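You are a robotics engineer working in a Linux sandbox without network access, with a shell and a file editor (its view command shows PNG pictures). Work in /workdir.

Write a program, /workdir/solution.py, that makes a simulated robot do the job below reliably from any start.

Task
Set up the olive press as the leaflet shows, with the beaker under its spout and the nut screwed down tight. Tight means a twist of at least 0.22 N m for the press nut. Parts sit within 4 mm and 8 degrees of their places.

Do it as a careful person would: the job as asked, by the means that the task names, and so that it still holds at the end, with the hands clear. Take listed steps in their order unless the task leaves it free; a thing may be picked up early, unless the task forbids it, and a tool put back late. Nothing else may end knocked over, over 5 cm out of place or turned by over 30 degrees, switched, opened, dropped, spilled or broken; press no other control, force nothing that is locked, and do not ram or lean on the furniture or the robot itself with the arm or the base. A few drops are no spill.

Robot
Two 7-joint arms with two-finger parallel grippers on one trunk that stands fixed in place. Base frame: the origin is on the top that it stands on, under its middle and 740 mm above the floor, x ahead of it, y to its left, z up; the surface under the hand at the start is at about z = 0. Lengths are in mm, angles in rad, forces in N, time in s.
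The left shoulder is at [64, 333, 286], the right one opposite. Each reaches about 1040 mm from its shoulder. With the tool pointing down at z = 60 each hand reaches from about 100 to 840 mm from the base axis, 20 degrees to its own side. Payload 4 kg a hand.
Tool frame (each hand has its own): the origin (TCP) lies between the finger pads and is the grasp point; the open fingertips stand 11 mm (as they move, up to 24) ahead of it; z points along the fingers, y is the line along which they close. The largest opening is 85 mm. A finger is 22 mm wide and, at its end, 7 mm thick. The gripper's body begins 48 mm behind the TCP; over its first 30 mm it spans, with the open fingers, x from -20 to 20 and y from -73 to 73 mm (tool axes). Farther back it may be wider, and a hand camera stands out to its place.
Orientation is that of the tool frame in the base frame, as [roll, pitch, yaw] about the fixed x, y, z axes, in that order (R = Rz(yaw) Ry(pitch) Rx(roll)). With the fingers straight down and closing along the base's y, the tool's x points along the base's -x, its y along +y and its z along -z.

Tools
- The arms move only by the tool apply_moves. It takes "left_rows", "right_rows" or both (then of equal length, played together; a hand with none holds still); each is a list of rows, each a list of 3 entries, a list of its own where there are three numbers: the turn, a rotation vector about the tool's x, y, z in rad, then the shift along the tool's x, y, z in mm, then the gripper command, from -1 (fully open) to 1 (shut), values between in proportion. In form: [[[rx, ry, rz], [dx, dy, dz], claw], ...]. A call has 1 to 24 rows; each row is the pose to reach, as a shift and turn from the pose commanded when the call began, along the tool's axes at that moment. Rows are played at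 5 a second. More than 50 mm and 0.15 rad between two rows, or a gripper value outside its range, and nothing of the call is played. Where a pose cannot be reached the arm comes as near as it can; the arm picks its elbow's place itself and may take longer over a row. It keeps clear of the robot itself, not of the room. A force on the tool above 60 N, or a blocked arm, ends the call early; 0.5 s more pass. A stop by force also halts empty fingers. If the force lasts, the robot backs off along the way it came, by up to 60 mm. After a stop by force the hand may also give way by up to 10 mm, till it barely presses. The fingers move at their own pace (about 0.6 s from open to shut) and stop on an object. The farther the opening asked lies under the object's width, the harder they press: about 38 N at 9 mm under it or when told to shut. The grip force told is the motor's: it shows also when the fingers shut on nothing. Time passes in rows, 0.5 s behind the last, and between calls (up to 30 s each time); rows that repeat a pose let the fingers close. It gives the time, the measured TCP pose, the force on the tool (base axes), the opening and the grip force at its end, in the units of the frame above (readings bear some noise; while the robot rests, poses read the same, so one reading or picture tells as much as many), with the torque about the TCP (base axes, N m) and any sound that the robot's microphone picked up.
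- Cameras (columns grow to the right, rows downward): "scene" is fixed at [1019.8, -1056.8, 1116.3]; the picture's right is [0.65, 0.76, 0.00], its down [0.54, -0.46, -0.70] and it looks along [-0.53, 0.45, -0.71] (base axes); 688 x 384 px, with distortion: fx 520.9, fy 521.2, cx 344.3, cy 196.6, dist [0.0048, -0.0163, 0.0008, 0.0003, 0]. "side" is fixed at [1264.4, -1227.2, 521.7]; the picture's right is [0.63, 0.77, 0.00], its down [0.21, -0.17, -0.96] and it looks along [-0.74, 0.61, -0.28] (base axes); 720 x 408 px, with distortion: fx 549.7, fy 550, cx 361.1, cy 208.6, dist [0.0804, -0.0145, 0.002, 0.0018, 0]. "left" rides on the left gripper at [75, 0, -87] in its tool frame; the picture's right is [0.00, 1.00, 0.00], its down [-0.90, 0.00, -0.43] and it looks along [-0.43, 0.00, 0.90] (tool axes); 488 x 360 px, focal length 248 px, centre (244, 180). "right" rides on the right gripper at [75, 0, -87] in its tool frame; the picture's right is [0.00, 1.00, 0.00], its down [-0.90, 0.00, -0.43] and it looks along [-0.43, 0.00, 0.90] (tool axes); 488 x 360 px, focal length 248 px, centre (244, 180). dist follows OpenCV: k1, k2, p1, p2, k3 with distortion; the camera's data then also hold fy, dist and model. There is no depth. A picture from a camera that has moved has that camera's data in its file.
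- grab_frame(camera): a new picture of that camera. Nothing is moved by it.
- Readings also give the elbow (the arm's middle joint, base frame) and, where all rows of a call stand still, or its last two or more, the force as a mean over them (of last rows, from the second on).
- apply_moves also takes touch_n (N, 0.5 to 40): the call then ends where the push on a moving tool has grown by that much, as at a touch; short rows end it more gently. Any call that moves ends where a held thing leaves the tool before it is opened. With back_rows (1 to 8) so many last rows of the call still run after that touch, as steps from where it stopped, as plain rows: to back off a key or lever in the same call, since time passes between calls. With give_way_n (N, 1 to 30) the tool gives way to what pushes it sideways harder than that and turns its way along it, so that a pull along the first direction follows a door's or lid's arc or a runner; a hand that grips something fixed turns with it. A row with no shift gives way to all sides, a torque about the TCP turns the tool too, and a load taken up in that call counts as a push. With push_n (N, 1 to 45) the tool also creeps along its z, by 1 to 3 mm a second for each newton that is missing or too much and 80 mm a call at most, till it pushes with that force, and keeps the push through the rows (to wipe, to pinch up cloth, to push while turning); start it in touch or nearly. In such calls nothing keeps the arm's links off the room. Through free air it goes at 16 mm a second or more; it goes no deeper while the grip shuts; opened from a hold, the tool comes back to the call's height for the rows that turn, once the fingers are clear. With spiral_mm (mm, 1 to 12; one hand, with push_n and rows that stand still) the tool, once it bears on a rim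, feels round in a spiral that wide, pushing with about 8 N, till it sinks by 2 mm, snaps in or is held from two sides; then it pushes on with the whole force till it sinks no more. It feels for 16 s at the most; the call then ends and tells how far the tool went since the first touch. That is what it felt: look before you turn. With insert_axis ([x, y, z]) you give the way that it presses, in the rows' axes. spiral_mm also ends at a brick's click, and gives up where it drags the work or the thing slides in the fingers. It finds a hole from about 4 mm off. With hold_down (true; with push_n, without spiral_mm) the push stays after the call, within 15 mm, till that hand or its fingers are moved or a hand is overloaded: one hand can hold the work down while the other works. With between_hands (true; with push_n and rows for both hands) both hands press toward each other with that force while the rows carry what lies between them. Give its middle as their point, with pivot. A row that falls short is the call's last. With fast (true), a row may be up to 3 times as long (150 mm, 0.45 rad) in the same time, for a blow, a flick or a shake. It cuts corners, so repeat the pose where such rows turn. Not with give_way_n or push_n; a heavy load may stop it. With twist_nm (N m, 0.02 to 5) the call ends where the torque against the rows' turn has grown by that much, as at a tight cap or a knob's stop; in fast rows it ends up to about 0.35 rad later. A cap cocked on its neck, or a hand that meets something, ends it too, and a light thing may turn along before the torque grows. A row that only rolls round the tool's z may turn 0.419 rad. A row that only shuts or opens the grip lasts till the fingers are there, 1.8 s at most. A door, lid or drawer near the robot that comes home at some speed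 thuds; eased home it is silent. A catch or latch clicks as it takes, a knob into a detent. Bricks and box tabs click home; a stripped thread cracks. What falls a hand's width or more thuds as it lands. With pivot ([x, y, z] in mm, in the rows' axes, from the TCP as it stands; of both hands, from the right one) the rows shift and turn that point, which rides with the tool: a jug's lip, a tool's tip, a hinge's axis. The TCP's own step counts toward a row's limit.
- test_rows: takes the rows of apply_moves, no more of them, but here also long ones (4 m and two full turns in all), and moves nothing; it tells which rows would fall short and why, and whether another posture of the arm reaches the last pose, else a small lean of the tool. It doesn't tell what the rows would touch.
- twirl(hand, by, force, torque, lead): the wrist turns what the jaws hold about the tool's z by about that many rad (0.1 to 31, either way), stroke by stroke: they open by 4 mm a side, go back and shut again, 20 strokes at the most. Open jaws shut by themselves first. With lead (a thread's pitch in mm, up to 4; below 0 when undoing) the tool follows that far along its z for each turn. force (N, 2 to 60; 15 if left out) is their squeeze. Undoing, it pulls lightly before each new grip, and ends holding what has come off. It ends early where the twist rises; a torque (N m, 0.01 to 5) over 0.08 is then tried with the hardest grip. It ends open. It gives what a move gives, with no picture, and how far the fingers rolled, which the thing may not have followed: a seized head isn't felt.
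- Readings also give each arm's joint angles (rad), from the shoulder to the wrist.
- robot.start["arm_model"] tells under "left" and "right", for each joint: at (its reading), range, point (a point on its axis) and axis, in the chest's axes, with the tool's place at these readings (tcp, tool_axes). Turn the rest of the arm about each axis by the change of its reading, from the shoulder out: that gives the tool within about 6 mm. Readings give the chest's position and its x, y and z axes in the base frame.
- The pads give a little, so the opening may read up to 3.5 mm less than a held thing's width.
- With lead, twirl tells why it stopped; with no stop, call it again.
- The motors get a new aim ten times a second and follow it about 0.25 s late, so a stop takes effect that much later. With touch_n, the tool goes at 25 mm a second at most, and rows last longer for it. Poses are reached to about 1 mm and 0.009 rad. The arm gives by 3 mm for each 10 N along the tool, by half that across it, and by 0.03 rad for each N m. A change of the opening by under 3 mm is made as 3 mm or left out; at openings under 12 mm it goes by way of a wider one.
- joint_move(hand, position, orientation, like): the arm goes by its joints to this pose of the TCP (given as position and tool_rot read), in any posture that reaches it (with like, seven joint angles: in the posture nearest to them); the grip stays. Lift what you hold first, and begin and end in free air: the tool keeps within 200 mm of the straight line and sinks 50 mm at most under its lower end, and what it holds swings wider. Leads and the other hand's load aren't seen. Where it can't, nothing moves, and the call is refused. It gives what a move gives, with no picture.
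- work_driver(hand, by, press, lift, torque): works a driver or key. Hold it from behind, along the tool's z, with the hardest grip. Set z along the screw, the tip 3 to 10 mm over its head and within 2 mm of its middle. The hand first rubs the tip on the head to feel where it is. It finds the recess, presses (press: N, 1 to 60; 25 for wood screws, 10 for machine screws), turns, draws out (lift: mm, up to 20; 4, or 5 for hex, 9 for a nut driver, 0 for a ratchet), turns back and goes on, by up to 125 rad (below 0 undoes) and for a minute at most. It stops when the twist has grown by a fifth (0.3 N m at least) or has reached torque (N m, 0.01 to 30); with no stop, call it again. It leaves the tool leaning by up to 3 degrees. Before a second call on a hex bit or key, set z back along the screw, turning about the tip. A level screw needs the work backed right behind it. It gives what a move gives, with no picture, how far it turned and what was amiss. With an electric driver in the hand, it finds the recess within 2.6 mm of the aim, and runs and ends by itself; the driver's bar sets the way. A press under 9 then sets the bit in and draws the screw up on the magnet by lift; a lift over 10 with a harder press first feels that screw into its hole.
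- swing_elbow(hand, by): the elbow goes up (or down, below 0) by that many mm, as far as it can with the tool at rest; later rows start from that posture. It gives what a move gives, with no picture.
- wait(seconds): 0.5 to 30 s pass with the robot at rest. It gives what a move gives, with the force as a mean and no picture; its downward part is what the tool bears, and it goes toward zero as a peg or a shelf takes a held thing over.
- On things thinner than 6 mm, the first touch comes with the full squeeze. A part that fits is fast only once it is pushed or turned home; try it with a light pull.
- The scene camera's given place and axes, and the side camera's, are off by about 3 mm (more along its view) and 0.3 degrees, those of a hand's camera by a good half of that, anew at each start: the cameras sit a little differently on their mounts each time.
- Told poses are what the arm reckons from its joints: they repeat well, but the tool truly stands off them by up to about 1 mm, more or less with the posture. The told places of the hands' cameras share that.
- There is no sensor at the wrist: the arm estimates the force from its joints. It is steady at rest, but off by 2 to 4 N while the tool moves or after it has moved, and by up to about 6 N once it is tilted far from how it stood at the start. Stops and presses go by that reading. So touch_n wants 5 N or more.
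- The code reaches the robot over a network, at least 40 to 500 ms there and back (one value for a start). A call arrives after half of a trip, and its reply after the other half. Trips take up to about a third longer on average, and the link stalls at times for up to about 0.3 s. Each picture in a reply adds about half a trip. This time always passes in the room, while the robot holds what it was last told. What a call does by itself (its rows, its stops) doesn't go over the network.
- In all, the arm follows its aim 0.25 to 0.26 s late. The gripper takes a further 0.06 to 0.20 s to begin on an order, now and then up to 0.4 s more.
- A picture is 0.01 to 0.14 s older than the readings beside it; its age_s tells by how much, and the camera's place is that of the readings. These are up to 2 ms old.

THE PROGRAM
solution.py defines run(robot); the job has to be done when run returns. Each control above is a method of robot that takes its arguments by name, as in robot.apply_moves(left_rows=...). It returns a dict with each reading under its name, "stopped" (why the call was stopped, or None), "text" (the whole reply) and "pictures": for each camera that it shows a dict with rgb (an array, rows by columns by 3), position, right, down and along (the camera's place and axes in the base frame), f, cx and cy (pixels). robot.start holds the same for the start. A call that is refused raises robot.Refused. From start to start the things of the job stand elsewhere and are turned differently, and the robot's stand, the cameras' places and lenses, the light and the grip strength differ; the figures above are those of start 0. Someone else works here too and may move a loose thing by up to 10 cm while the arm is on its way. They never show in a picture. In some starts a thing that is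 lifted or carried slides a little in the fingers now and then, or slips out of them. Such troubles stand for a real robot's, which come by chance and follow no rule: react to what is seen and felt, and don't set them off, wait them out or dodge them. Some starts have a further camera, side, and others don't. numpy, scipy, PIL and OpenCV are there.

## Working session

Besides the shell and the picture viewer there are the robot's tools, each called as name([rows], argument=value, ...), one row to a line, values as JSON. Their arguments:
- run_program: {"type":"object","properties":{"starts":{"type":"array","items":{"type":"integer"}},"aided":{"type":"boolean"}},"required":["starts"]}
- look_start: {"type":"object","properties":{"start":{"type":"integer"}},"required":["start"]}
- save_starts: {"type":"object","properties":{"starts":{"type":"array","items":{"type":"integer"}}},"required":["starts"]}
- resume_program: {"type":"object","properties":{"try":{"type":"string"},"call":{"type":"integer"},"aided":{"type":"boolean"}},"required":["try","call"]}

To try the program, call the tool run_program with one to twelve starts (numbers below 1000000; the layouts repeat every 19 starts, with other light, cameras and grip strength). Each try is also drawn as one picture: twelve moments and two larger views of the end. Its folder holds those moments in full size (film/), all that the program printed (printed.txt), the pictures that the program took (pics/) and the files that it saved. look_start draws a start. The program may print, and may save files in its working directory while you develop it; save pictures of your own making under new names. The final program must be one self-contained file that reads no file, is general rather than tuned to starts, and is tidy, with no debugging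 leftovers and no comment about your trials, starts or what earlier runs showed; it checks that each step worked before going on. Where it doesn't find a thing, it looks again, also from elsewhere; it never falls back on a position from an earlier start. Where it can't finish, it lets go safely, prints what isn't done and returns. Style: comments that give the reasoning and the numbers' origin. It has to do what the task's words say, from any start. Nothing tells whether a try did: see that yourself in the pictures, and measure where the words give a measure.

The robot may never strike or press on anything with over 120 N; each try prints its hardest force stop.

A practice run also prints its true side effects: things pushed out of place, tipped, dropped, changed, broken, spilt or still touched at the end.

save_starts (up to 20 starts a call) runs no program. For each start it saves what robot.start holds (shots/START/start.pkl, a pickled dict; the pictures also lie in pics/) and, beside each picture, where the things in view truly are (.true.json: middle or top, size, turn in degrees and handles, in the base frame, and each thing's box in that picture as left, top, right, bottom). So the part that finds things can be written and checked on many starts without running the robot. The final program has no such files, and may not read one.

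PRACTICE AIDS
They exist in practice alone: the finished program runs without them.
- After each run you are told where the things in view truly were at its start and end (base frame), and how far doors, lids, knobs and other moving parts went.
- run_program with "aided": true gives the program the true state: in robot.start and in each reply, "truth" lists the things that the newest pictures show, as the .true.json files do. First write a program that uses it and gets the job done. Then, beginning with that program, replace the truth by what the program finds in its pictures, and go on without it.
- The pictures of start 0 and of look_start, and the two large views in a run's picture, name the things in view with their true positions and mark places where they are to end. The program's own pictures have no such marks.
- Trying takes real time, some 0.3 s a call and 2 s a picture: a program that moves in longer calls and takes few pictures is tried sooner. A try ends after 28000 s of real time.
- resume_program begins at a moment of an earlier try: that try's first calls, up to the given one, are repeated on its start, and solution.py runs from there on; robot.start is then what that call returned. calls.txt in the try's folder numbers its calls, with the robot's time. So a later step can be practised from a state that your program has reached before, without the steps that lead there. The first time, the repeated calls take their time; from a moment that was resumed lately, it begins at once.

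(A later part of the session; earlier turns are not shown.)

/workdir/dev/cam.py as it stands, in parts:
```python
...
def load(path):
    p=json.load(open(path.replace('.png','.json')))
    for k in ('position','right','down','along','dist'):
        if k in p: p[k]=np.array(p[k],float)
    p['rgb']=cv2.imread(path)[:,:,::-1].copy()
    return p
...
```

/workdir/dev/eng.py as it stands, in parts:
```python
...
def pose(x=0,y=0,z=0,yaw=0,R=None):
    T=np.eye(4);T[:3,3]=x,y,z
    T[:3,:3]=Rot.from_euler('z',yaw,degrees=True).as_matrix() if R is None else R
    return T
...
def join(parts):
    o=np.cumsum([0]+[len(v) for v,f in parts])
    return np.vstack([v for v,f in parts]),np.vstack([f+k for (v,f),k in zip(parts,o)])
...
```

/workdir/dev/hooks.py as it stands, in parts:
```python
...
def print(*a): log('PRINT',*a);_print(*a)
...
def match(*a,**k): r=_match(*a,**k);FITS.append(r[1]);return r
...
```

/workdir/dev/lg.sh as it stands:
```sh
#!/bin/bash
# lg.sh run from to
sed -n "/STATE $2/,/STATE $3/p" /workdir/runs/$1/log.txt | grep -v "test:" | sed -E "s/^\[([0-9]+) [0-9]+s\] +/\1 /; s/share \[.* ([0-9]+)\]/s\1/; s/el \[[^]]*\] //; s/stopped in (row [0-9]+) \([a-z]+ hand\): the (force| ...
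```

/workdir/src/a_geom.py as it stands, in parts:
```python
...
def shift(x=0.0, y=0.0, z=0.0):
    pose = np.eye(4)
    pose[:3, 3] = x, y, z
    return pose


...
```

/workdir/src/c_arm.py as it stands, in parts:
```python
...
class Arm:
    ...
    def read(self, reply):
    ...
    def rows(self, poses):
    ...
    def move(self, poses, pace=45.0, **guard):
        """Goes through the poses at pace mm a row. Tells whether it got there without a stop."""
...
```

resume_program(try="020_start57", call=691, aided=true)

```text
start 57: the program ran to its end; ended at 1353 s after 5 calls; force stops 0; side effects: none; picture: runs/021_start57/film.png
truly, at the start (base frame, mm): oil beaker middle [157.0, -734.0, 23.0], turned 96.0 degrees; filled press mat middle [413.0, -501.0, 12.0], turned 94.0 degrees; filled press mat middle [419.0, -711.0, 12.0], turned 91.0 degrees; basket half middle [174.0, -525.0, 40.0], turned 78.0 degrees; basket staple middle [299.0, -530.0, 37.0], turned 88.0 degrees; half plate middle [450.0, -103.0, 16.0], turned 102.0 degrees; basket half middle [139.0, -81.0, 40.0], turned 78.0 degrees; basket staple middle [301.0, -474.0, 37.0], turned 88.0 degrees; half plate middle [463.0, 68.0, 16.0], turned 90.0 degrees; press block middle [261.0, -149.0, 12.0], turned 90.0 degrees; press block middle [293.0, -98.0, 12.0], turned 101.0 degrees; press block middle [259.0, -23.0, 12.0], turned 72.0 degrees; press block middle [320.0, 36.0, 12.0], turned 90.0 degrees; thrust disc middle [283.0, -729.0, 9.0], turned 103.0 degrees; press nut middle [291.0, 111.0, 11.0], turned -150.0 degrees; staple rest middle [300.0, -502.0, 20.0], turned 88.0 degrees
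truly, at the end (base frame, mm): oil beaker middle [374.0, -300.0, 39.0], turned -143.0 degrees; filled press mat middle [244.0, -291.0, 110.0], turned 86.0 degrees; filled press mat middle [243.0, -304.0, 87.0], turned -63.0 degrees; basket half middle [282.0, -298.0, 115.0], turned -90.0 degrees; basket staple middle [245.0, -217.0, 140.0], turned -89.0 degrees; half plate middle [213.0, -296.0, 137.0], turned 88.0 degrees; basket half middle [207.0, -299.0, 115.0], turned 91.0 degrees; basket staple middle [245.0, -381.0, 140.0], turned 89.0 degrees; half plate middle [274.0, -298.0, 137.0], turned -90.0 degrees; press block middle [261.0, -149.0, 12.0], turned 90.0 degrees; press block middle [242.0, -329.0, 145.0], turned 81.0 degrees; press block middle [244.0, -263.0, 145.0], turned 87.0 degrees; press block middle [213.0, -299.0, 169.0], turned -180.0 degrees; thrust disc middle [283.0, -729.0, 9.0], turned 103.0 degrees; press nut middle [291.0, 111.0, 11.0], turned -150.0 degrees; staple rest middle [300.0, -502.0, 20.0], turned 88.0 degrees
start [ 213.3 -278.2  197.8] [ 0.1  2.6 -0.2] None ['right']
     [('mat', [251.0, -304.0, 110.0], 90.0, 0), ('mat', [243.0, -300.0, 87.0], -64.0, 0), ('plate', [217.0, -307.0, 137.0], 100.0, 0), ('plate', [279.0, -298.0, 137.0], -83.0, 0), ('block', [246.0, -331.0, 145.0], 90.0, 0), ('block', [245.0, -270.0, 145.0], 90.0, 0), ('block', [213.0, -300.0, 173.0], -180.0, 0)]
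a [ 213.5 -278.2  196.7] [ 0.1  1.9 -0.1] None []
     [('mat', [251.0, -304.0, 110.0], 90.0, 0), ('mat', [243.0, -300.0, 87.0], -64.0, 0), ('plate', [217.0, -307.0, 137.0], 100.0, 0), ('plate', [279.0, -298.0, 137.0], -83.0, 0), ('block', [246.0, -331.0, 145.0], 90.0, 0), ('block', [245.0, -270.0, 145.0], 90.0, 0), ('block', [213.0, -300.0, 172.0], -180.0, 0)]
b [ 212.5 -277.6  192.6] [0.9 2.4 4.6] None []
     [('mat', [244.0, -291.0, 110.0], 86.0, 0), ('mat', [243.0, -304.0, 87.0], -63.0, 0), ('plate', [213.0, -296.0, 137.0], 88.0, 0), ('plate', [274.0, -298.0, 137.0], -90.0, 0), ('block', [242.0, -329.0, 145.0], 81.0, 0), ('block', [244.0, -263.0, 145.0], 87.0, 0), ('block', [213.0, -299.0, 169.0], -179.0, 1)]
w [ 212.5 -277.6  192.6] [0.8 2.2 4.7] None []
     [('mat', [244.0, -291.0, 110.0], 86.0, 0), ('mat', [243.0, -304.0, 87.0], -63.0, 0), ('plate', [213.0, -296.0, 137.0], 88.0, 0), ('plate', [274.0, -298.0, 137.0], -90.0, 0), ('block', [242.0, -329.0, 145.0], 81.0, 0), ('block', [244.0, -263.0, 145.0], 87.0, 0), ('block', [213.0, -299.0, 169.0], -179.0, 1)]
open [ 212.3 -278.   191.6] [1.2 2.2 1.2] None []
     [('mat', [244.0, -291.0, 110.0], 86.0, 0), ('mat', [243.0, -304.0, 87.0], -63.0, 0), ('plate', [213.0, -296.0, 137.0], 88.0, 0), ('plate', [274.0, -298.0, 137.0], -90.0, 0), ('block', [242.0, -329.0, 145.0], 81.0, 0), ('block', [244.0, -263.0, 145.0], 87.0, 0), ('block', [213.0, -299.0, 169.0], -180.0, 0)]
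up [ 212.6 -277.9  223.8] [0.3 2.4 0.6] None []
     [('mat', [244.0, -291.0, 110.0], 86.0, 0), ('mat', [243.0, -304.0, 87.0], -63.0, 0), ('plate', [213.0, -296.0, 137.0], 88.0, 0), ('plate', [274.0, -298.0, 137.0], -90.0, 0), ('block', [242.0, -329.0, 145.0], 81.0, 0), ('block', [244.0, -263.0, 145.0], 87.0, 0), ('block', [213.0, -299.0, 169.0], -180.0, 0)]
```

```bash
cd /workdir && cat > dev/x_t.py <<'E'
np.set_printoptions(suppress=True,precision=1,linewidth=200)
def run(robot):
    arm=Arm(robot,'right');arm.claw=1.0
    def show(tag,r):
        arm.read(r)
        print(tag,arm.pose[:3,3],arm.force,r.get('stopped') and 'STOP',' '.join('%s%d,%d,%d/%d/%d'%(t['name'].split()[-1][0],t['centre'][0]-245,t['centre'][1]+300,t['foot_top_z'][1],t['yaw'],t['tilt']) for t in r.get('truth',[]) if any(w in t['name'] for w in('mat','plate','block')) and abs(t['centre'][1]+300)<60))
    show('start',robot.start)
    p=arm.pose.copy();last=p
    for dz in (2.5,3,3.5,4,4.5,5,5.5,6,6.5,7,8,9):
        now=shift(z=-dz)@p;arm.pose=last
        show(dz,robot.apply_moves(**arm.rows([now])));last=now
    show('w',robot.wait(seconds=5))
E
cat src/a_geom.py src/b_vision.py src/c_arm.py dev/x_t.py > solution.py
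```

```text
(no output)
```

resume_program(try="020_start57", call=691, aided=true)

```text
start 57: the program ran to its end; ended at 1364 s after 13 calls; force stops 0; side effects: bp block3 is still touched; picture: runs/022_start57/film.png
truly, at the start (base frame, mm): oil beaker middle [157.0, -734.0, 23.0], turned 96.0 degrees; filled press mat middle [413.0, -501.0, 12.0], turned 94.0 degrees; filled press mat middle [419.0, -711.0, 12.0], turned 91.0 degrees; basket half middle [174.0, -525.0, 40.0], turned 78.0 degrees; basket staple middle [299.0, -530.0, 37.0], turned 88.0 degrees; half plate middle [450.0, -103.0, 16.0], turned 102.0 degrees; basket half middle [139.0, -81.0, 40.0], turned 78.0 degrees; basket staple middle [301.0, -474.0, 37.0], turned 88.0 degrees; half plate middle [463.0, 68.0, 16.0], turned 90.0 degrees; press block middle [261.0, -149.0, 12.0], turned 90.0 degrees; press block middle [293.0, -98.0, 12.0], turned 101.0 degrees; press block middle [259.0, -23.0, 12.0], turned 72.0 degrees; press block middle [320.0, 36.0, 12.0], turned 90.0 degrees; thrust disc middle [283.0, -729.0, 9.0], turned 103.0 degrees; press nut middle [291.0, 111.0, 11.0], turned -150.0 degrees; staple rest middle [300.0, -502.0, 20.0], turned 88.0 degrees
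truly, at the end (base frame, mm): oil beaker middle [374.0, -300.0, 39.0], turned -143.0 degrees; filled press mat middle [251.0, -304.0, 110.0], turned 90.0 degrees; basket half middle [283.0, -301.0, 115.0], turned -90.0 degrees; basket staple middle [245.0, -219.0, 140.0], turned -91.0 degrees; half plate middle [217.0, -307.0, 137.0], turned 100.0 degrees; basket half middle [207.0, -301.0, 115.0], turned 90.0 degrees; basket staple middle [245.0, -383.0, 140.0], turned 88.0 degrees; half plate middle [279.0, -298.0, 137.0], turned -83.0 degrees; press block middle [261.0, -149.0, 12.0], turned 90.0 degrees; press block middle [246.0, -331.0, 145.0], turned 90.0 degrees; press block middle [245.0, -269.0, 145.0], turned 90.0 degrees; press block middle [213.0, -299.0, 169.0], turned -180.0 degrees; thrust disc middle [283.0, -729.0, 9.0], turned 103.0 degrees; press nut middle [291.0, 111.0, 11.0], turned -150.0 degrees; staple rest middle [300.0, -502.0, 20.0], turned 88.0 degrees
start [ 213.3 -278.1  198. ] [ 0.1  2.6 -0.2] None m6,-4,121/90/0 p-28,-7,153/100/0 p34,2,153/-83/0 b1,-31,157/90/0 b0,30,157/90/0 b-32,0,185/-180/0
2.5 [ 213.3 -278.3  195.6] [ 0.5  1.6 -0.3] None m6,-4,121/90/0 p-28,-7,153/100/0 p34,2,153/-83/0 b1,-31,157/90/0 b0,30,157/90/0 b-32,0,183/-180/0
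3 [ 213.5 -278.1  194.6] [-0.1  2.5  0.1] None m6,-4,121/90/0 p-28,-7,153/100/0 p34,2,153/-83/0 b1,-31,157/90/0 b0,30,157/90/0 b-32,0,182/-180/0
3.5 [ 213.5 -278.   194.8] [-0.2  2.5  0.1] None m6,-4,121/90/0 p-28,-7,153/100/0 p34,2,153/-83/0 b1,-31,157/90/0 b0,30,157/90/0 b-32,0,182/-180/0
4 [ 213.6 -277.8  194.3] [-0.3  2.4  2.4] None m6,-4,121/90/0 p-28,-7,153/100/0 p34,2,153/-83/0 b1,-31,157/90/0 b0,31,157/90/0 b-32,1,181/-180/0
4.5 [ 213.6 -277.8  194.3] [0.1 2.7 1.8] None m6,-4,121/90/0 p-28,-7,153/100/0 p34,2,153/-83/0 b1,-31,157/90/0 b0,30,157/90/0 b-32,1,181/-180/0
5 [ 213.5 -277.8  194.3] [-0.2  2.2  3.8] None m6,-4,121/90/0 p-28,-7,153/100/0 p34,2,153/-83/0 b1,-31,157/90/0 b0,31,157/90/0 b-32,1,181/-180/0
5.5 [ 213.5 -277.7  194.2] [-0.4  1.9  7. ] None m6,-4,121/90/0 p-28,-7,153/100/0 p34,2,153/-83/0 b1,-31,157/90/0 b0,31,157/90/0 b-32,1,181/-180/0
6 [ 213.5 -277.7  194.2] [-0.3  1.9  6.9] None m6,-4,121/90/0 p-28,-7,153/100/0 p34,2,153/-83/0 b1,-31,157/90/0 b0,31,157/90/0 b-32,1,181/-180/0
6.5 [ 213.5 -277.6  194.1] [-0.8  1.6 10.3] None m6,-4,121/90/0 p-28,-7,153/100/0 p34,2,153/-83/0 b1,-31,157/90/0 b0,31,157/90/0 b-32,1,181/-180/0
7 [ 213.3 -277.5  194. ] [-0.6  1.8 10.2] None m6,-4,121/90/0 p-28,-7,153/100/0 p34,2,153/-83/0 b1,-31,157/90/0 b0,31,157/90/0 b-32,1,181/-180/0
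8 [ 213.3 -277.4  194. ] [ 0.4  2.4 13.1] None m6,-4,121/90/0 p-28,-7,153/100/0 p34,2,153/-83/0 b1,-31,157/90/0 b0,31,157/90/0 b-32,1,181/-180/0
9 [ 213.2 -277.4  194. ] [ 0.2  2.1 16.4] None m6,-4,121/90/0 p-28,-7,153/100/0 p34,2,153/-83/0 b1,-31,157/90/0 b0,31,157/90/0 b-32,1,181/-180/0
w [ 213.1 -277.3  193.9] [-0.2  2.3 16.2] None m6,-4,121/90/0 p-28,-7,153/100/0 p34,2,153/-83/0 b1,-31,157/90/0 b0,31,157/90/0 b-32,1,181/-180/0
```

```bash
cd /workdir && cat > dev/x_t.py <<'E'
np.set_printoptions(suppress=True,precision=1,linewidth=200)
def run(robot):
    arm=Arm(robot,'right');arm.claw=1.0
    prev=[None]
    def show(tag,r):
        arm.read(r)
        s=' '.join('%s%d,%d/%d'%(t['name'].split()[-1][0],t['centre'][0]-245,t['centre'][1]+300,t['yaw']) for t in r.get('truth',[]) if any(w in t['name'] for w in('mat','plate')) and abs(t['centre'][1]+300)<60)
        print(tag,'%.1f %.1f'%(arm.pose[2,3],arm.force[2]),'S' if r.get('stopped') else '',s if s!=prev[0] else '=');prev[0]=s
    show('start',robot.start)
    p=arm.pose.copy()
    for i in range(24):
        depth,n=[(4.5,5),(7,8),(7,4)][i%3]
        arm.move([shift(z=-1)@p],pace=2)
        show((depth,n),robot.apply_moves(**arm.rows([shift(z=-1-(depth-1)*j/n)@p for j in range(1,n+1)]),touch_n=9))
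E
cat src/a_geom.py src/b_vision.py src/c_arm.py dev/x_t.py > solution.py
```

```text
(no output)
```

resume_program(try="020_start57", call=691, aided=true)

```text
start 57: the program ran to its end; ended at 1431 s after 48 calls; force stops 0; side effects: bp block3 is still touched; picture: runs/023_start57/film.png
truly, at the start (base frame, mm): oil beaker middle [157.0, -734.0, 23.0], turned 96.0 degrees; filled press mat middle [413.0, -501.0, 12.0], turned 94.0 degrees; filled press mat middle [419.0, -711.0, 12.0], turned 91.0 degrees; basket half middle [174.0, -525.0, 40.0], turned 78.0 degrees; basket staple middle [299.0, -530.0, 37.0], turned 88.0 degrees; half plate middle [450.0, -103.0, 16.0], turned 102.0 degrees; basket half middle [139.0, -81.0, 40.0], turned 78.0 degrees; basket staple middle [301.0, -474.0, 37.0], turned 88.0 degrees; half plate middle [463.0, 68.0, 16.0], turned 90.0 degrees; press block middle [261.0, -149.0, 12.0], turned 90.0 degrees; press block middle [293.0, -98.0, 12.0], turned 101.0 degrees; press block middle [259.0, -23.0, 12.0], turned 72.0 degrees; press block middle [320.0, 36.0, 12.0], turned 90.0 degrees; thrust disc middle [283.0, -729.0, 9.0], turned 103.0 degrees; press nut middle [291.0, 111.0, 11.0], turned -150.0 degrees; staple rest middle [300.0, -502.0, 20.0], turned 88.0 degrees
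truly, at the end (base frame, mm): oil beaker middle [374.0, -300.0, 39.0], turned -143.0 degrees; filled press mat middle [246.0, -291.0, 110.0], turned 76.0 degrees; basket half middle [283.0, -298.0, 115.0], turned -90.0 degrees; basket staple middle [246.0, -216.0, 140.0], turned -91.0 degrees; half plate middle [213.0, -296.0, 137.0], turned 88.0 degrees; basket half middle [207.0, -298.0, 115.0], turned 89.0 degrees; basket staple middle [245.0, -380.0, 140.0], turned 92.0 degrees; half plate middle [278.0, -298.0, 137.0], turned -91.0 degrees; press block middle [261.0, -149.0, 12.0], turned 90.0 degrees; press block middle [244.0, -327.0, 145.0], turned 80.0 degrees; press block middle [250.0, -263.0, 156.0], turned 89.0 degrees; press block middle [213.0, -299.0, 172.0], turned 180.0 degrees; thrust disc middle [283.0, -729.0, 9.0], turned 103.0 degrees; press nut middle [291.0, 111.0, 11.0], turned -150.0 degrees; staple rest middle [300.0, -502.0, 20.0], turned 88.0 degrees
start 198.0 -0.2  m6,-4/90 p-28,-7/100 p34,2/-83
(4.5, 5) 194.3 1.5  =
(7, 8) 194.3 0.8 S =
(7, 4) 194.3 1.6 S =
(4.5, 5) 194.3 1.8  =
(7, 8) 194.4 6.3  =
(7, 4) 194.2 0.5 S =
(4.5, 5) 194.3 2.1  =
(7, 8) 194.2 -0.1 S =
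(7, 4) 194.2 0.3 S =
(4.5, 5) 194.2 1.2  =
(7, 8) 194.2 1.3 S =
(7, 4) 193.7 -1.8 S m1,9/76 p-32,4/88 p33,2/-91
(4.5, 5) 193.5 -1.7  =
(7, 8) 190.8 -0.2  =
(7, 4) 190.9 -0.1  =
(4.5, 5) 194.2 -1.7  =
(7, 8) 190.3 0.1  =
(7, 4) 190.8 1.2  =
(4.5, 5) 194.2 -0.8  =
(7, 8) 191.4 0.5  =
(7, 4) 190.4 0.6  =
(4.5, 5) 193.7 -0.2  =
(7, 8) 190.4 1.5  =
(7, 4) 190.7 -0.2  =
```

```bash
cd /workdir && for r in 020_start56 020_start58 020_start60 020_start63; do echo "== $r"; dev/lg.sh $r "0$" "10$" 190 | grep -B4 -A3 -E "PRINT|review .*(gone|new|lacks)" | grep -v "inspect .* other" | cut -c1-190 | head -64; done
```

```text
== 020_start56
149 plan mat right at [440.1 -715. -0.1] lean -30 room 15.8/2.8 ease 39/28
153 review 1 {'moved': [('staple rest', 2.7), ('thrust disc', 3.1)]}
159 held [-0.3 -0.2 -0.3 0.2 -0.1 0.3] s92 w 39.1
160 r 11 [434.5 -634.6 127.4] F [0.3 -3.5 -0.7] w 0.0 21.1 STOP row 6 held
160 PRINT Setback: the right arm did not arrive (STOP row 6 held
174 review 2 {'new': [('mat', [414.0, -694.0, 0.0])]}
175 plan mat right at [443. -569.1 -0.1] lean -30 room 18.3/2.8 ease 40/28
185 held [-0.8 0.3 -0.7 0.2 0.2 0.6] s65 w 40.8
190 held [0.3 0.8 -1. 1. -5.4 -0.6] s89 w 40.8
--
516 STATE 6
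517 plan block right at [310.5 11.9 0.3] lean -25 room 20.0/2.6 ease 39/42
528 held [-0.9 -0. -0.6 -0. -0.1 0. ] s95 w 24.0
529 r 11 [348.5 -59.1 137. ] F [-0.5 0.5 -0.2] w 0.0 20.6 STOP row 7 held
529 PRINT Setback: the right arm did not arrive (STOP row 7 held
543 review 2 {'new': [('block', [401.0, -23.0, 0.0])]}
544 plan block right at [339.5 -179. 0.1] lean -25 room 20.0/2.6 ease 41/42
554 held [-1.3 0. -0.4 0.3 0.5 0.2] s96 w 24.0
558 held [-1.3 0.1 -0.5 0.3 0.7 0.3] s97 w 24.0
--
667 plan thrust disc right at [288.8 -773. -0. ] lean 0 room 20.0/11.2 ease 23/17
674 review 1 {'moved': [('thrust disc', 2.8)]}
680 held [-0.5 0.1 -0.6 0.2 -0.2 -0. ] s84 w 31.2
681 r 11 [300.7 -753.6 130. ] F [0.1 -2.4 -0.9] w 0.0 21.2 STOP row 5 held
681 PRINT Setback: the right arm did not arrive (STOP row 5 held
697 review 2 {'new': [('thrust disc', [290.0, -772.0, -0.0])]}
698 plan thrust disc right at [290. -771.7 -0.2] lean 0 room 20.0/11.2 ease 23/17
708 r 7 t18 [290.4 -771.8 60. ] F [0.7 -1.7 -2.2] w 0.0 20.6 STOP row 7 held
708 PRINT Setback: the right arm did not arrive (STOP row 7 held
724 review 2 {'new': [('thrust disc', [290.0, -774.0, -0.0])]}
725 plan thrust disc right at [289.6 -773.9 -0.2] lean 0 room 20.0/11.2 ease 23/17
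735 held [-0.2 0. -0.8 0.1 -0.1 0. ] s86 w 31.9
741 held [-0. 0. -1. 0.1 0. 0. ] s87 w 31.9
== 020_start58
171 held [-0.5 -0.2 -1.1 0.8 -0.5 -0.2] s93 w 39.3
172 r 6 t9 [251.2 -254.6 111. ] F [0.7 -0.6 -2.4] w 39.3 25.0 STOP row 6 force
175 held [-0.5 -0.2 -1.3 0.9 -0.9 -0.2] s96 w 39.3
176 r 7 t9 [256.4 -254.4 111. ] F [-0.5 0.3 -4.6] w 38.8 24.0 STOP row 7 force
177 PRINT Setback: the mat catches on something.
183 r 11 t9 [432.9 -652.1 36.5] F [-1.1 -1.5 -3.7] w 38.4 22.0 STOP row 10 force
203 plan mat right at [436.7 -689.4 0.3] lean -30 room 19.6/2.5 ease 33/35
214 held [2.1 -0.9 0.6 -0.5 -8.9 0. ] s95 w 39.3
214 PRINT Setback: the mat has slid too far for the hand to get in with it.
238 plan mat right at [436.5 -690.2 0.7] lean 30 room 20.0/2.8 ease 35/10
248 held [-0.4 -1. 0.1 -1. 3.2 0.5] s97 w 40.8
254 held [-0.7 -1. 0. -1.2 4.5 0.2] s97 w 40.8
--
434 r 9 t9 [242.7 -210.8 174.8] F [0.1 0.2 -0.7] w 34.0 25.2 STOP row 7 force
440 inspect staple fresh [-0.5 85.4 117.8 5.9 -1. 0.5] misfit 1.6 s91 
441 plan staple right at [287.6 -466.2 14.3] lean -15 room 9.5/2.7 ease 22/15
452 r 7 t18 [290.1 -472.6 100.6] F [-0.6 -1.3 -1.7] w 0.0 20.8 STOP row 7 held
452 PRINT Setback: the right arm did not arrive (STOP row 7 held
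466 review 2 {'new': [('staple', [290.0, -468.0, 14.0])]}
467 plan staple right at [289.8 -467.9 14.5] lean -15 room 9.5/2.7 ease 22/15
477 held [-0.4 -0.1 -0.7 -0. 0.4 0.1] s84 w 34.0
480 held [-0.2 -0.1 -1.5 -0. 0.7 0.5] s85 w 34.0
== 020_start60
168 held [-0. 0.2 -0.8 0.2 -0.1 -0.6] s87 w 41.2
169 r 6 t9 [253.5 -253.6 112.4] F [2.4 1.2 0.6] w 41.2 35.5 STOP row 6 force
172 held [0. 0.2 -0.8 0.2 -0.3 -0.6] s90 w 41.2
173 r 7 t9 [258.2 -253.4 112.1] F [2.1 1.7 3.8] w 40.8 35.5 STOP row 7 force
174 PRINT Setback: the mat catches on something.
179 r 10 t9 [467.6 -482.9 31.6] F [1. -0.3 1.7] w 40.8 34.6 STOP row 10 force
198 plan mat right at [434.4 -498.3 0.4] lean -30 room 19.9/2.5 ease 37/35
208 held [0.1 -0.3 0. -0.9 -1.9 -0.5] s87 w 39.2
--
524 inspect half plate fresh [-0.4 0.2 122.2 -0.1 1.4 0.1] misfit 0.7 s95 
529 plan half plate left at [244.2 -300.2 121.8] lean 11 room 11.7/13.4 ease 20/20
535 review 1 {'moved': [('block', 2.6)]}
539 l 7 t18 [203.1 -300. 192.2] F [-1.5 0.1 -1.4] w 0.0 27.7 STOP row 7 held
539 PRINT Setback: the left arm did not arrive (STOP row 7 held
550 review 1 {'lacks': ['half plate']}
590 review 7 {'lacks': ['half plate']}
590 PRINT Setback: no half plate is in sight.
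606 review 2 {'lacks': ['half plate']}
647 review 7 {'lacks': ['half plate']}
647 PRINT Setback: no half plate is in sight.
662 review 2 {'lacks': ['half plate']}
703 review 7 {'lacks': ['half plate']}
703 PRINT Setback: no half plate is in sight.
718 review 2 {'lacks': ['half plate']}
759 review 7 {'lacks': ['half plate']}
759 PRINT Setback: no half plate is in sight.
774 review 2 {'lacks': ['half plate']}
815 review 7 {'lacks': ['half plate']}
815 PRINT Setback: no half plate is in sight.
830 review 2 {'lacks': ['half plate']}
871 review 7 {'lacks': ['half plate']}
871 PRINT Setback: no half plate is in sight.
886 review 2 {'lacks': ['half plate']}
927 review 7 {'lacks': ['half plate']}
927 PRINT Setback: no half plate is in sight.
942 review 2 {'lacks': ['half plate']}
983 review 7 {'lacks': ['half plate']}
983 STATE 6
983 PRINT Stopped: the half plate could not be brought to its place. Not done: half plates, lower blocks, upper blocks, thrust disc, nut, tightening.
== 020_start63
114 STATE 0
115 plan beaker right at [171.9 -681.3 0.2] lean 20 room 20.0/12.1 ease 24/5
125 held [0. 0. 0. -0. -0. -0.] share [] w 0.0
125 PRINT Setback: the beaker is not in the fingers.
141 review 2 {'new': [('beaker', [133.0, -720.0, 0.0])]}
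142 plan beaker right at [132.8 -720.1 0.3] lean 0 room 20.0/19.6 ease 13/6
152 held [-0.3 0.1 -0.4 0.1 -0.9 0.1] s86 w 54.7
157 held [-0.1 0.1 -0.8 0.2 -1.1 0.3] s84 w 54.7
--
189 held [-0.3 -0. -1.3 -0.2 0.2 -0.6] s89 w 41.3
190 r 6 t9 [251.5 -254.1 111.1] F [2.6 -0.1 0.7] w 41.3 28.2 STOP row 6 force
193 held [-0.3 0. -1.3 -0.1 0.2 -0.6] s90 w 41.3
194 r 7 t9 [257.2 -253.6 111.3] F [2.7 -0.5 0. ] w 41.3 28.0 STOP row 7 force
195 PRINT Setback: the mat catches on something.
200 r 11 t9 [461.7 -475.9 28.3] F [2.1 -1.2 1.5] w 41.3 28.4 STOP row 11 force
219 plan mat right at [428. -490.9 0.5] lean -30 room 20.0/2.5 ease 37/35
229 held [-0. -0.3 0.2 -1.1 -1. -0.3] s89 w 39.2
--
237 held [-0. 0.2 0.3 -1.1 0.1 -0. ] s91 w 38.7
239 r 8 t9 [289.8 -313.6 106.9] F [2.2 1.1 0.7] w 38.7 24.5 STOP row 4 force
245 inspect mat fresh [10.6 -0.2 76.4 -0.1 0.1 -0. ] misfit 10.7 s99 
251 r 7 t9 [332.5 -301.5 108.6] F [1.4 0.1 3. ] w 23.7 0.4 STOP row 7 force
251 PRINT Setback: the right arm did not arrive (STOP row 7 force
255 inspect mat fresh [10.7 -0.1 76.8 -0.1 -0.4 -0.1] misfit 10.7 s99 
272 r 11 {'touch_n': 12} [332.2 -300.7 108.3] F [-1.6 0.9 6.7] w 23.7 0.3 STOP row 8 force
289 inspect mat fresh [10.5 -0. 76.8 -0. -0.1 1.1] misfit 10.5 s97 SECOND LOOK
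296 r 11 {'touch_n': 12} [331.2 -299.7 108.5] F [-0.1 0.4 7.9] w 24.0 0.2 STOP row 8 force
314 inspect mat fresh [10.8 -0.1 76.9 0. -0.2 -0.6] misfit 10.8 s98 SECOND LOOK
320 r 7 t9 [332.8 -300.9 108.2] F [2.9 0.6 2.9] w 24.0 0.1 STOP row 7 force
320 PRINT Setback: the right arm did not arrive (STOP row 7 force
324 inspect mat fresh [10.8 -0. 77. -0. -0.6 -0.6] misfit 10.9 s99 
341 r 12 {'touch_n': 12} [330.8 -299.8 108.6] F [0.7 -1.8 3.8] w 24.0 0.1 STOP row 9 force
358 inspect mat fresh [10.4 0.1 76.8 0.1 -0. 1.2] misfit 10.4 s97 SECOND LOOK
364 r 7 t9 [332.1 -299.2 108.4] F [1.5 0. 0.9] w 24.3 0.2 STOP row 7 force
364 PRINT Setback: the right arm did not arrive (STOP row 7 force
368 inspect mat fresh [10.7 -0.1 76.9 0. -0.5 1. ] misfit 10.8 s99 
378 STATE 2
378 PRINT Stopped: the mat could not be brought to its place. Not done: lower mat, upper mat, basket, staples, half plates, lower blocks, upper blocks, thrust disc, nut, tightening.
```

```bash
cd /workdir && dev/lg.sh 020_start60 "5$" "6$" 150 | head -22; for r in runs/020_start*; do grep -h "inspect" $r/log.txt | grep -v LOST | sed -E 's/.*inspect (.*) (fresh|other) .*misfit ([0-9.]+).*/\1 \3/' ; done | python3 -c "
import sys,collections,numpy as np
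d=collections.defaultdict(list)
for l in sys.stdin: *n,v=l.split();d[' '.join(n)].append(float(v))
for k,v in d.items(): print(k,sorted(v))"
```

```text
450 STATE 5
456 plan half plate left at [487.4 -109.5 -0.1] lean 11 room 20.0/13.4 ease 22/20
468 held [-0.3 0.1 -0.9 0.1 -0.7 -0. ] s68 w 8.0
472 held [-0.2 0.1 -0.9 0.3 -0.6 0.2] s65 w 8.0
476 held [0.2 0.3 -1.5 0.4 -0.8 0. ] s90 w 8.0
484 inspect half plate fresh [-0.5 0.2 121.4 0. -0.3 -179.4] misfit 1.2 s86 
489 plan half plate right at [383.8 127.9 -0.1] lean -11 room 20.0/12.5 ease 21/29
505 held [0.2 0. -0.9 -0.4 -0.1 0.4] s91 w 8.0
512 held [-0. -0.1 -1.6 -0.4 0.8 0.3] s88 w 8.0
516 held [0.3 -0.1 -1.4 -0.3 0.6 0.1] s82 w 8.0
518 r 9 t9 [285. -300. 161.2] F [-1.2 1.2 0.4] w 8.0 36.9 STOP row 8 force
524 inspect half plate other [-1.9 -0.3 121.8 -0.1 -0.4 -179.6] misfit 2.4 s96 
524 inspect half plate fresh [-0.4 0.2 122.2 -0.1 1.4 0.1] misfit 0.7 s95 
529 plan half plate left at [244.2 -300.2 121.8] lean 11 room 11.7/13.4 ease 20/20
535 review 1 {'moved': [('block', 2.6)]}
539 l 7 t18 [203.1 -300. 192.2] F [-1.5 0.1 -1.4] w 0.0 27.7 STOP row 7 held
539 PRINT Setback: the left arm did not arrive (STOP row 7 held
543 inspect half plate other [1. 0.5 122.6 0.2 1.1 -0. ] misfit 1.7 s88 
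550 review 1 {'lacks': ['half plate']}
590 review 7 {'lacks': ['half plate']}
590 PRINT Setback: no half plate is in sight.
594 inspect half plate other [1. 0.5 122.6 0.2 1.1 -0. ] misfit 1.7 s88 
beaker [0.5, 0.7, 0.8, 1.2, 1.7, 1.8, 1.8, 2.0]
mat [0.7, 1.0, 1.0, 1.1, 1.1, 1.3, 1.4, 1.5, 1.6, 1.7, 1.8, 2.0, 2.2, 2.5, 10.4, 10.5, 10.7, 10.7, 10.8, 10.8, 10.9, 10.9, 11.0, 11.0, 11.0, 11.1, 11.2, 11.3, 11.3, 11.3, 11.4, 11.5, 11.6, 11.7, 11.8, 12.2, 12.3, 12.3]
basket half [0.3, 0.3, 0.5, 0.5, 0.7, 0.7, 0.7, 0.7, 0.9, 1.0, 1.0, 1.0, 1.0, 1.1, 1.2, 1.3, 1.3, 1.3, 1.4, 1.7, 2.2]
staple [0.3, 0.3, 0.4, 0.5, 0.6, 0.9, 0.9, 1.0, 1.1, 1.1, 1.3, 1.3, 1.4, 1.5, 1.6, 1.6, 1.7, 1.7, 1.7, 1.8, 1.9, 2.1, 2.1, 2.1, 2.4, 2.6, 2.9, 2.9]
half plate [0.3, 0.3, 0.4, 0.4, 0.5, 0.6, 0.7, 0.7, 0.7, 0.8, 0.8, 0.8, 0.9, 1.0, 1.0, 1.1, 1.2, 1.3, 1.7, 1.7, 1.7, 1.7, 1.7, 1.7, 1.7, 1.7, 1.7, 1.8, 2.4]
block [0.2, 0.2, 0.6, 0.6, 0.8, 0.9, 0.9, 0.9, 1.0, 1.0, 1.0, 1.0, 1.1, 1.1, 1.1, 1.1, 1.2, 1.2, 1.2, 1.2, 1.3, 1.3, 1.3, 1.3, 1.3, 1.3, 1.3, 1.3, 1.3, 1.4, 1.5, 1.5, 1.5, 1.6, 1.7, 1.7, 1.8, 1.8, 2.1, 2.3, 2.4, 2.9, 4.3, 8.7]
thrust disc [0.2, 0.2, 0.3, 0.4, 0.9, 0.9]
nut [0.1, 0.3, 0.4, 0.6, 0.7, 1.4]
```

```bash
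cd /workdir && python3 - <<'E'
import re,glob,pickle,collections,numpy as np
d=collections.defaultdict(list)
for r in sorted(glob.glob('runs/020_start*')):
    L=open(r+'/log.txt').read().split('\n');kind=None;H=[]
    for l in L:
        m=re.match(r'\[(\d+) \d+s\] +(.*)',l)
        if not m: continue
        n,t=int(m[1]),m[2]
        if t.startswith('plan'): kind=t.split(' at ')[0][5:];H=[]
        elif t.startswith('held'): H.append((n,np.array(t.split('[')[1].split(']')[0].split(),float)))
        elif 'stopped' in t and 'force' in t and len(H)==3 and n==H[-1][0]+2:
            z=float(t.split('[')[1].split(']')[0].split()[2]);tz=pickle.load(open(f'{r}/p{H[-1][0]:03d}.pkl','rb'))['tool'][2,3]
            d[kind].append(round(z-(tz-4-(H[2][1][2]-H[1][1][2])),1))
for k,v in sorted(d.items()): print(k,sorted(map(float,v)))
E
```

```text
basket half right [-1.6, -1.4, -1.3, -1.2, -0.9, 0.2]
beaker right [-0.8, -0.2, -0.2, -0.1, 0.2, 0.6, 0.6, 1.6]
block right [-2.2, -2.1, -2.1, -1.7, -1.7, -1.5, -1.5, -1.4, -1.4, -1.2, -1.2, -1.2, -1.1, -0.9, -0.9, -0.6, -0.4, -0.4]
half plate right [-2.8, -2.2, -2.1, -1.6, -1.4, -1.3, 0.4, 0.7]
mat right [-1.4, -1.2, -1.0, -0.9, -0.9, -0.9, -0.7, -0.6, -0.6, -0.5, -0.4, 0.0, 0.1, 0.1, 1.1]
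nut right [-2.1, -1.9, -1.8, -1.2, 0.1]
staple left [3.0]
staple right [-1.3, -1.2, -1.0, -1.0, -0.9, -0.8, -0.6, -0.5, -0.4, -0.3, -0.2, -0.2, 0.5]
thrust disc right [-1.7, -1.4, -1.0, -0.6, 0.3]
```

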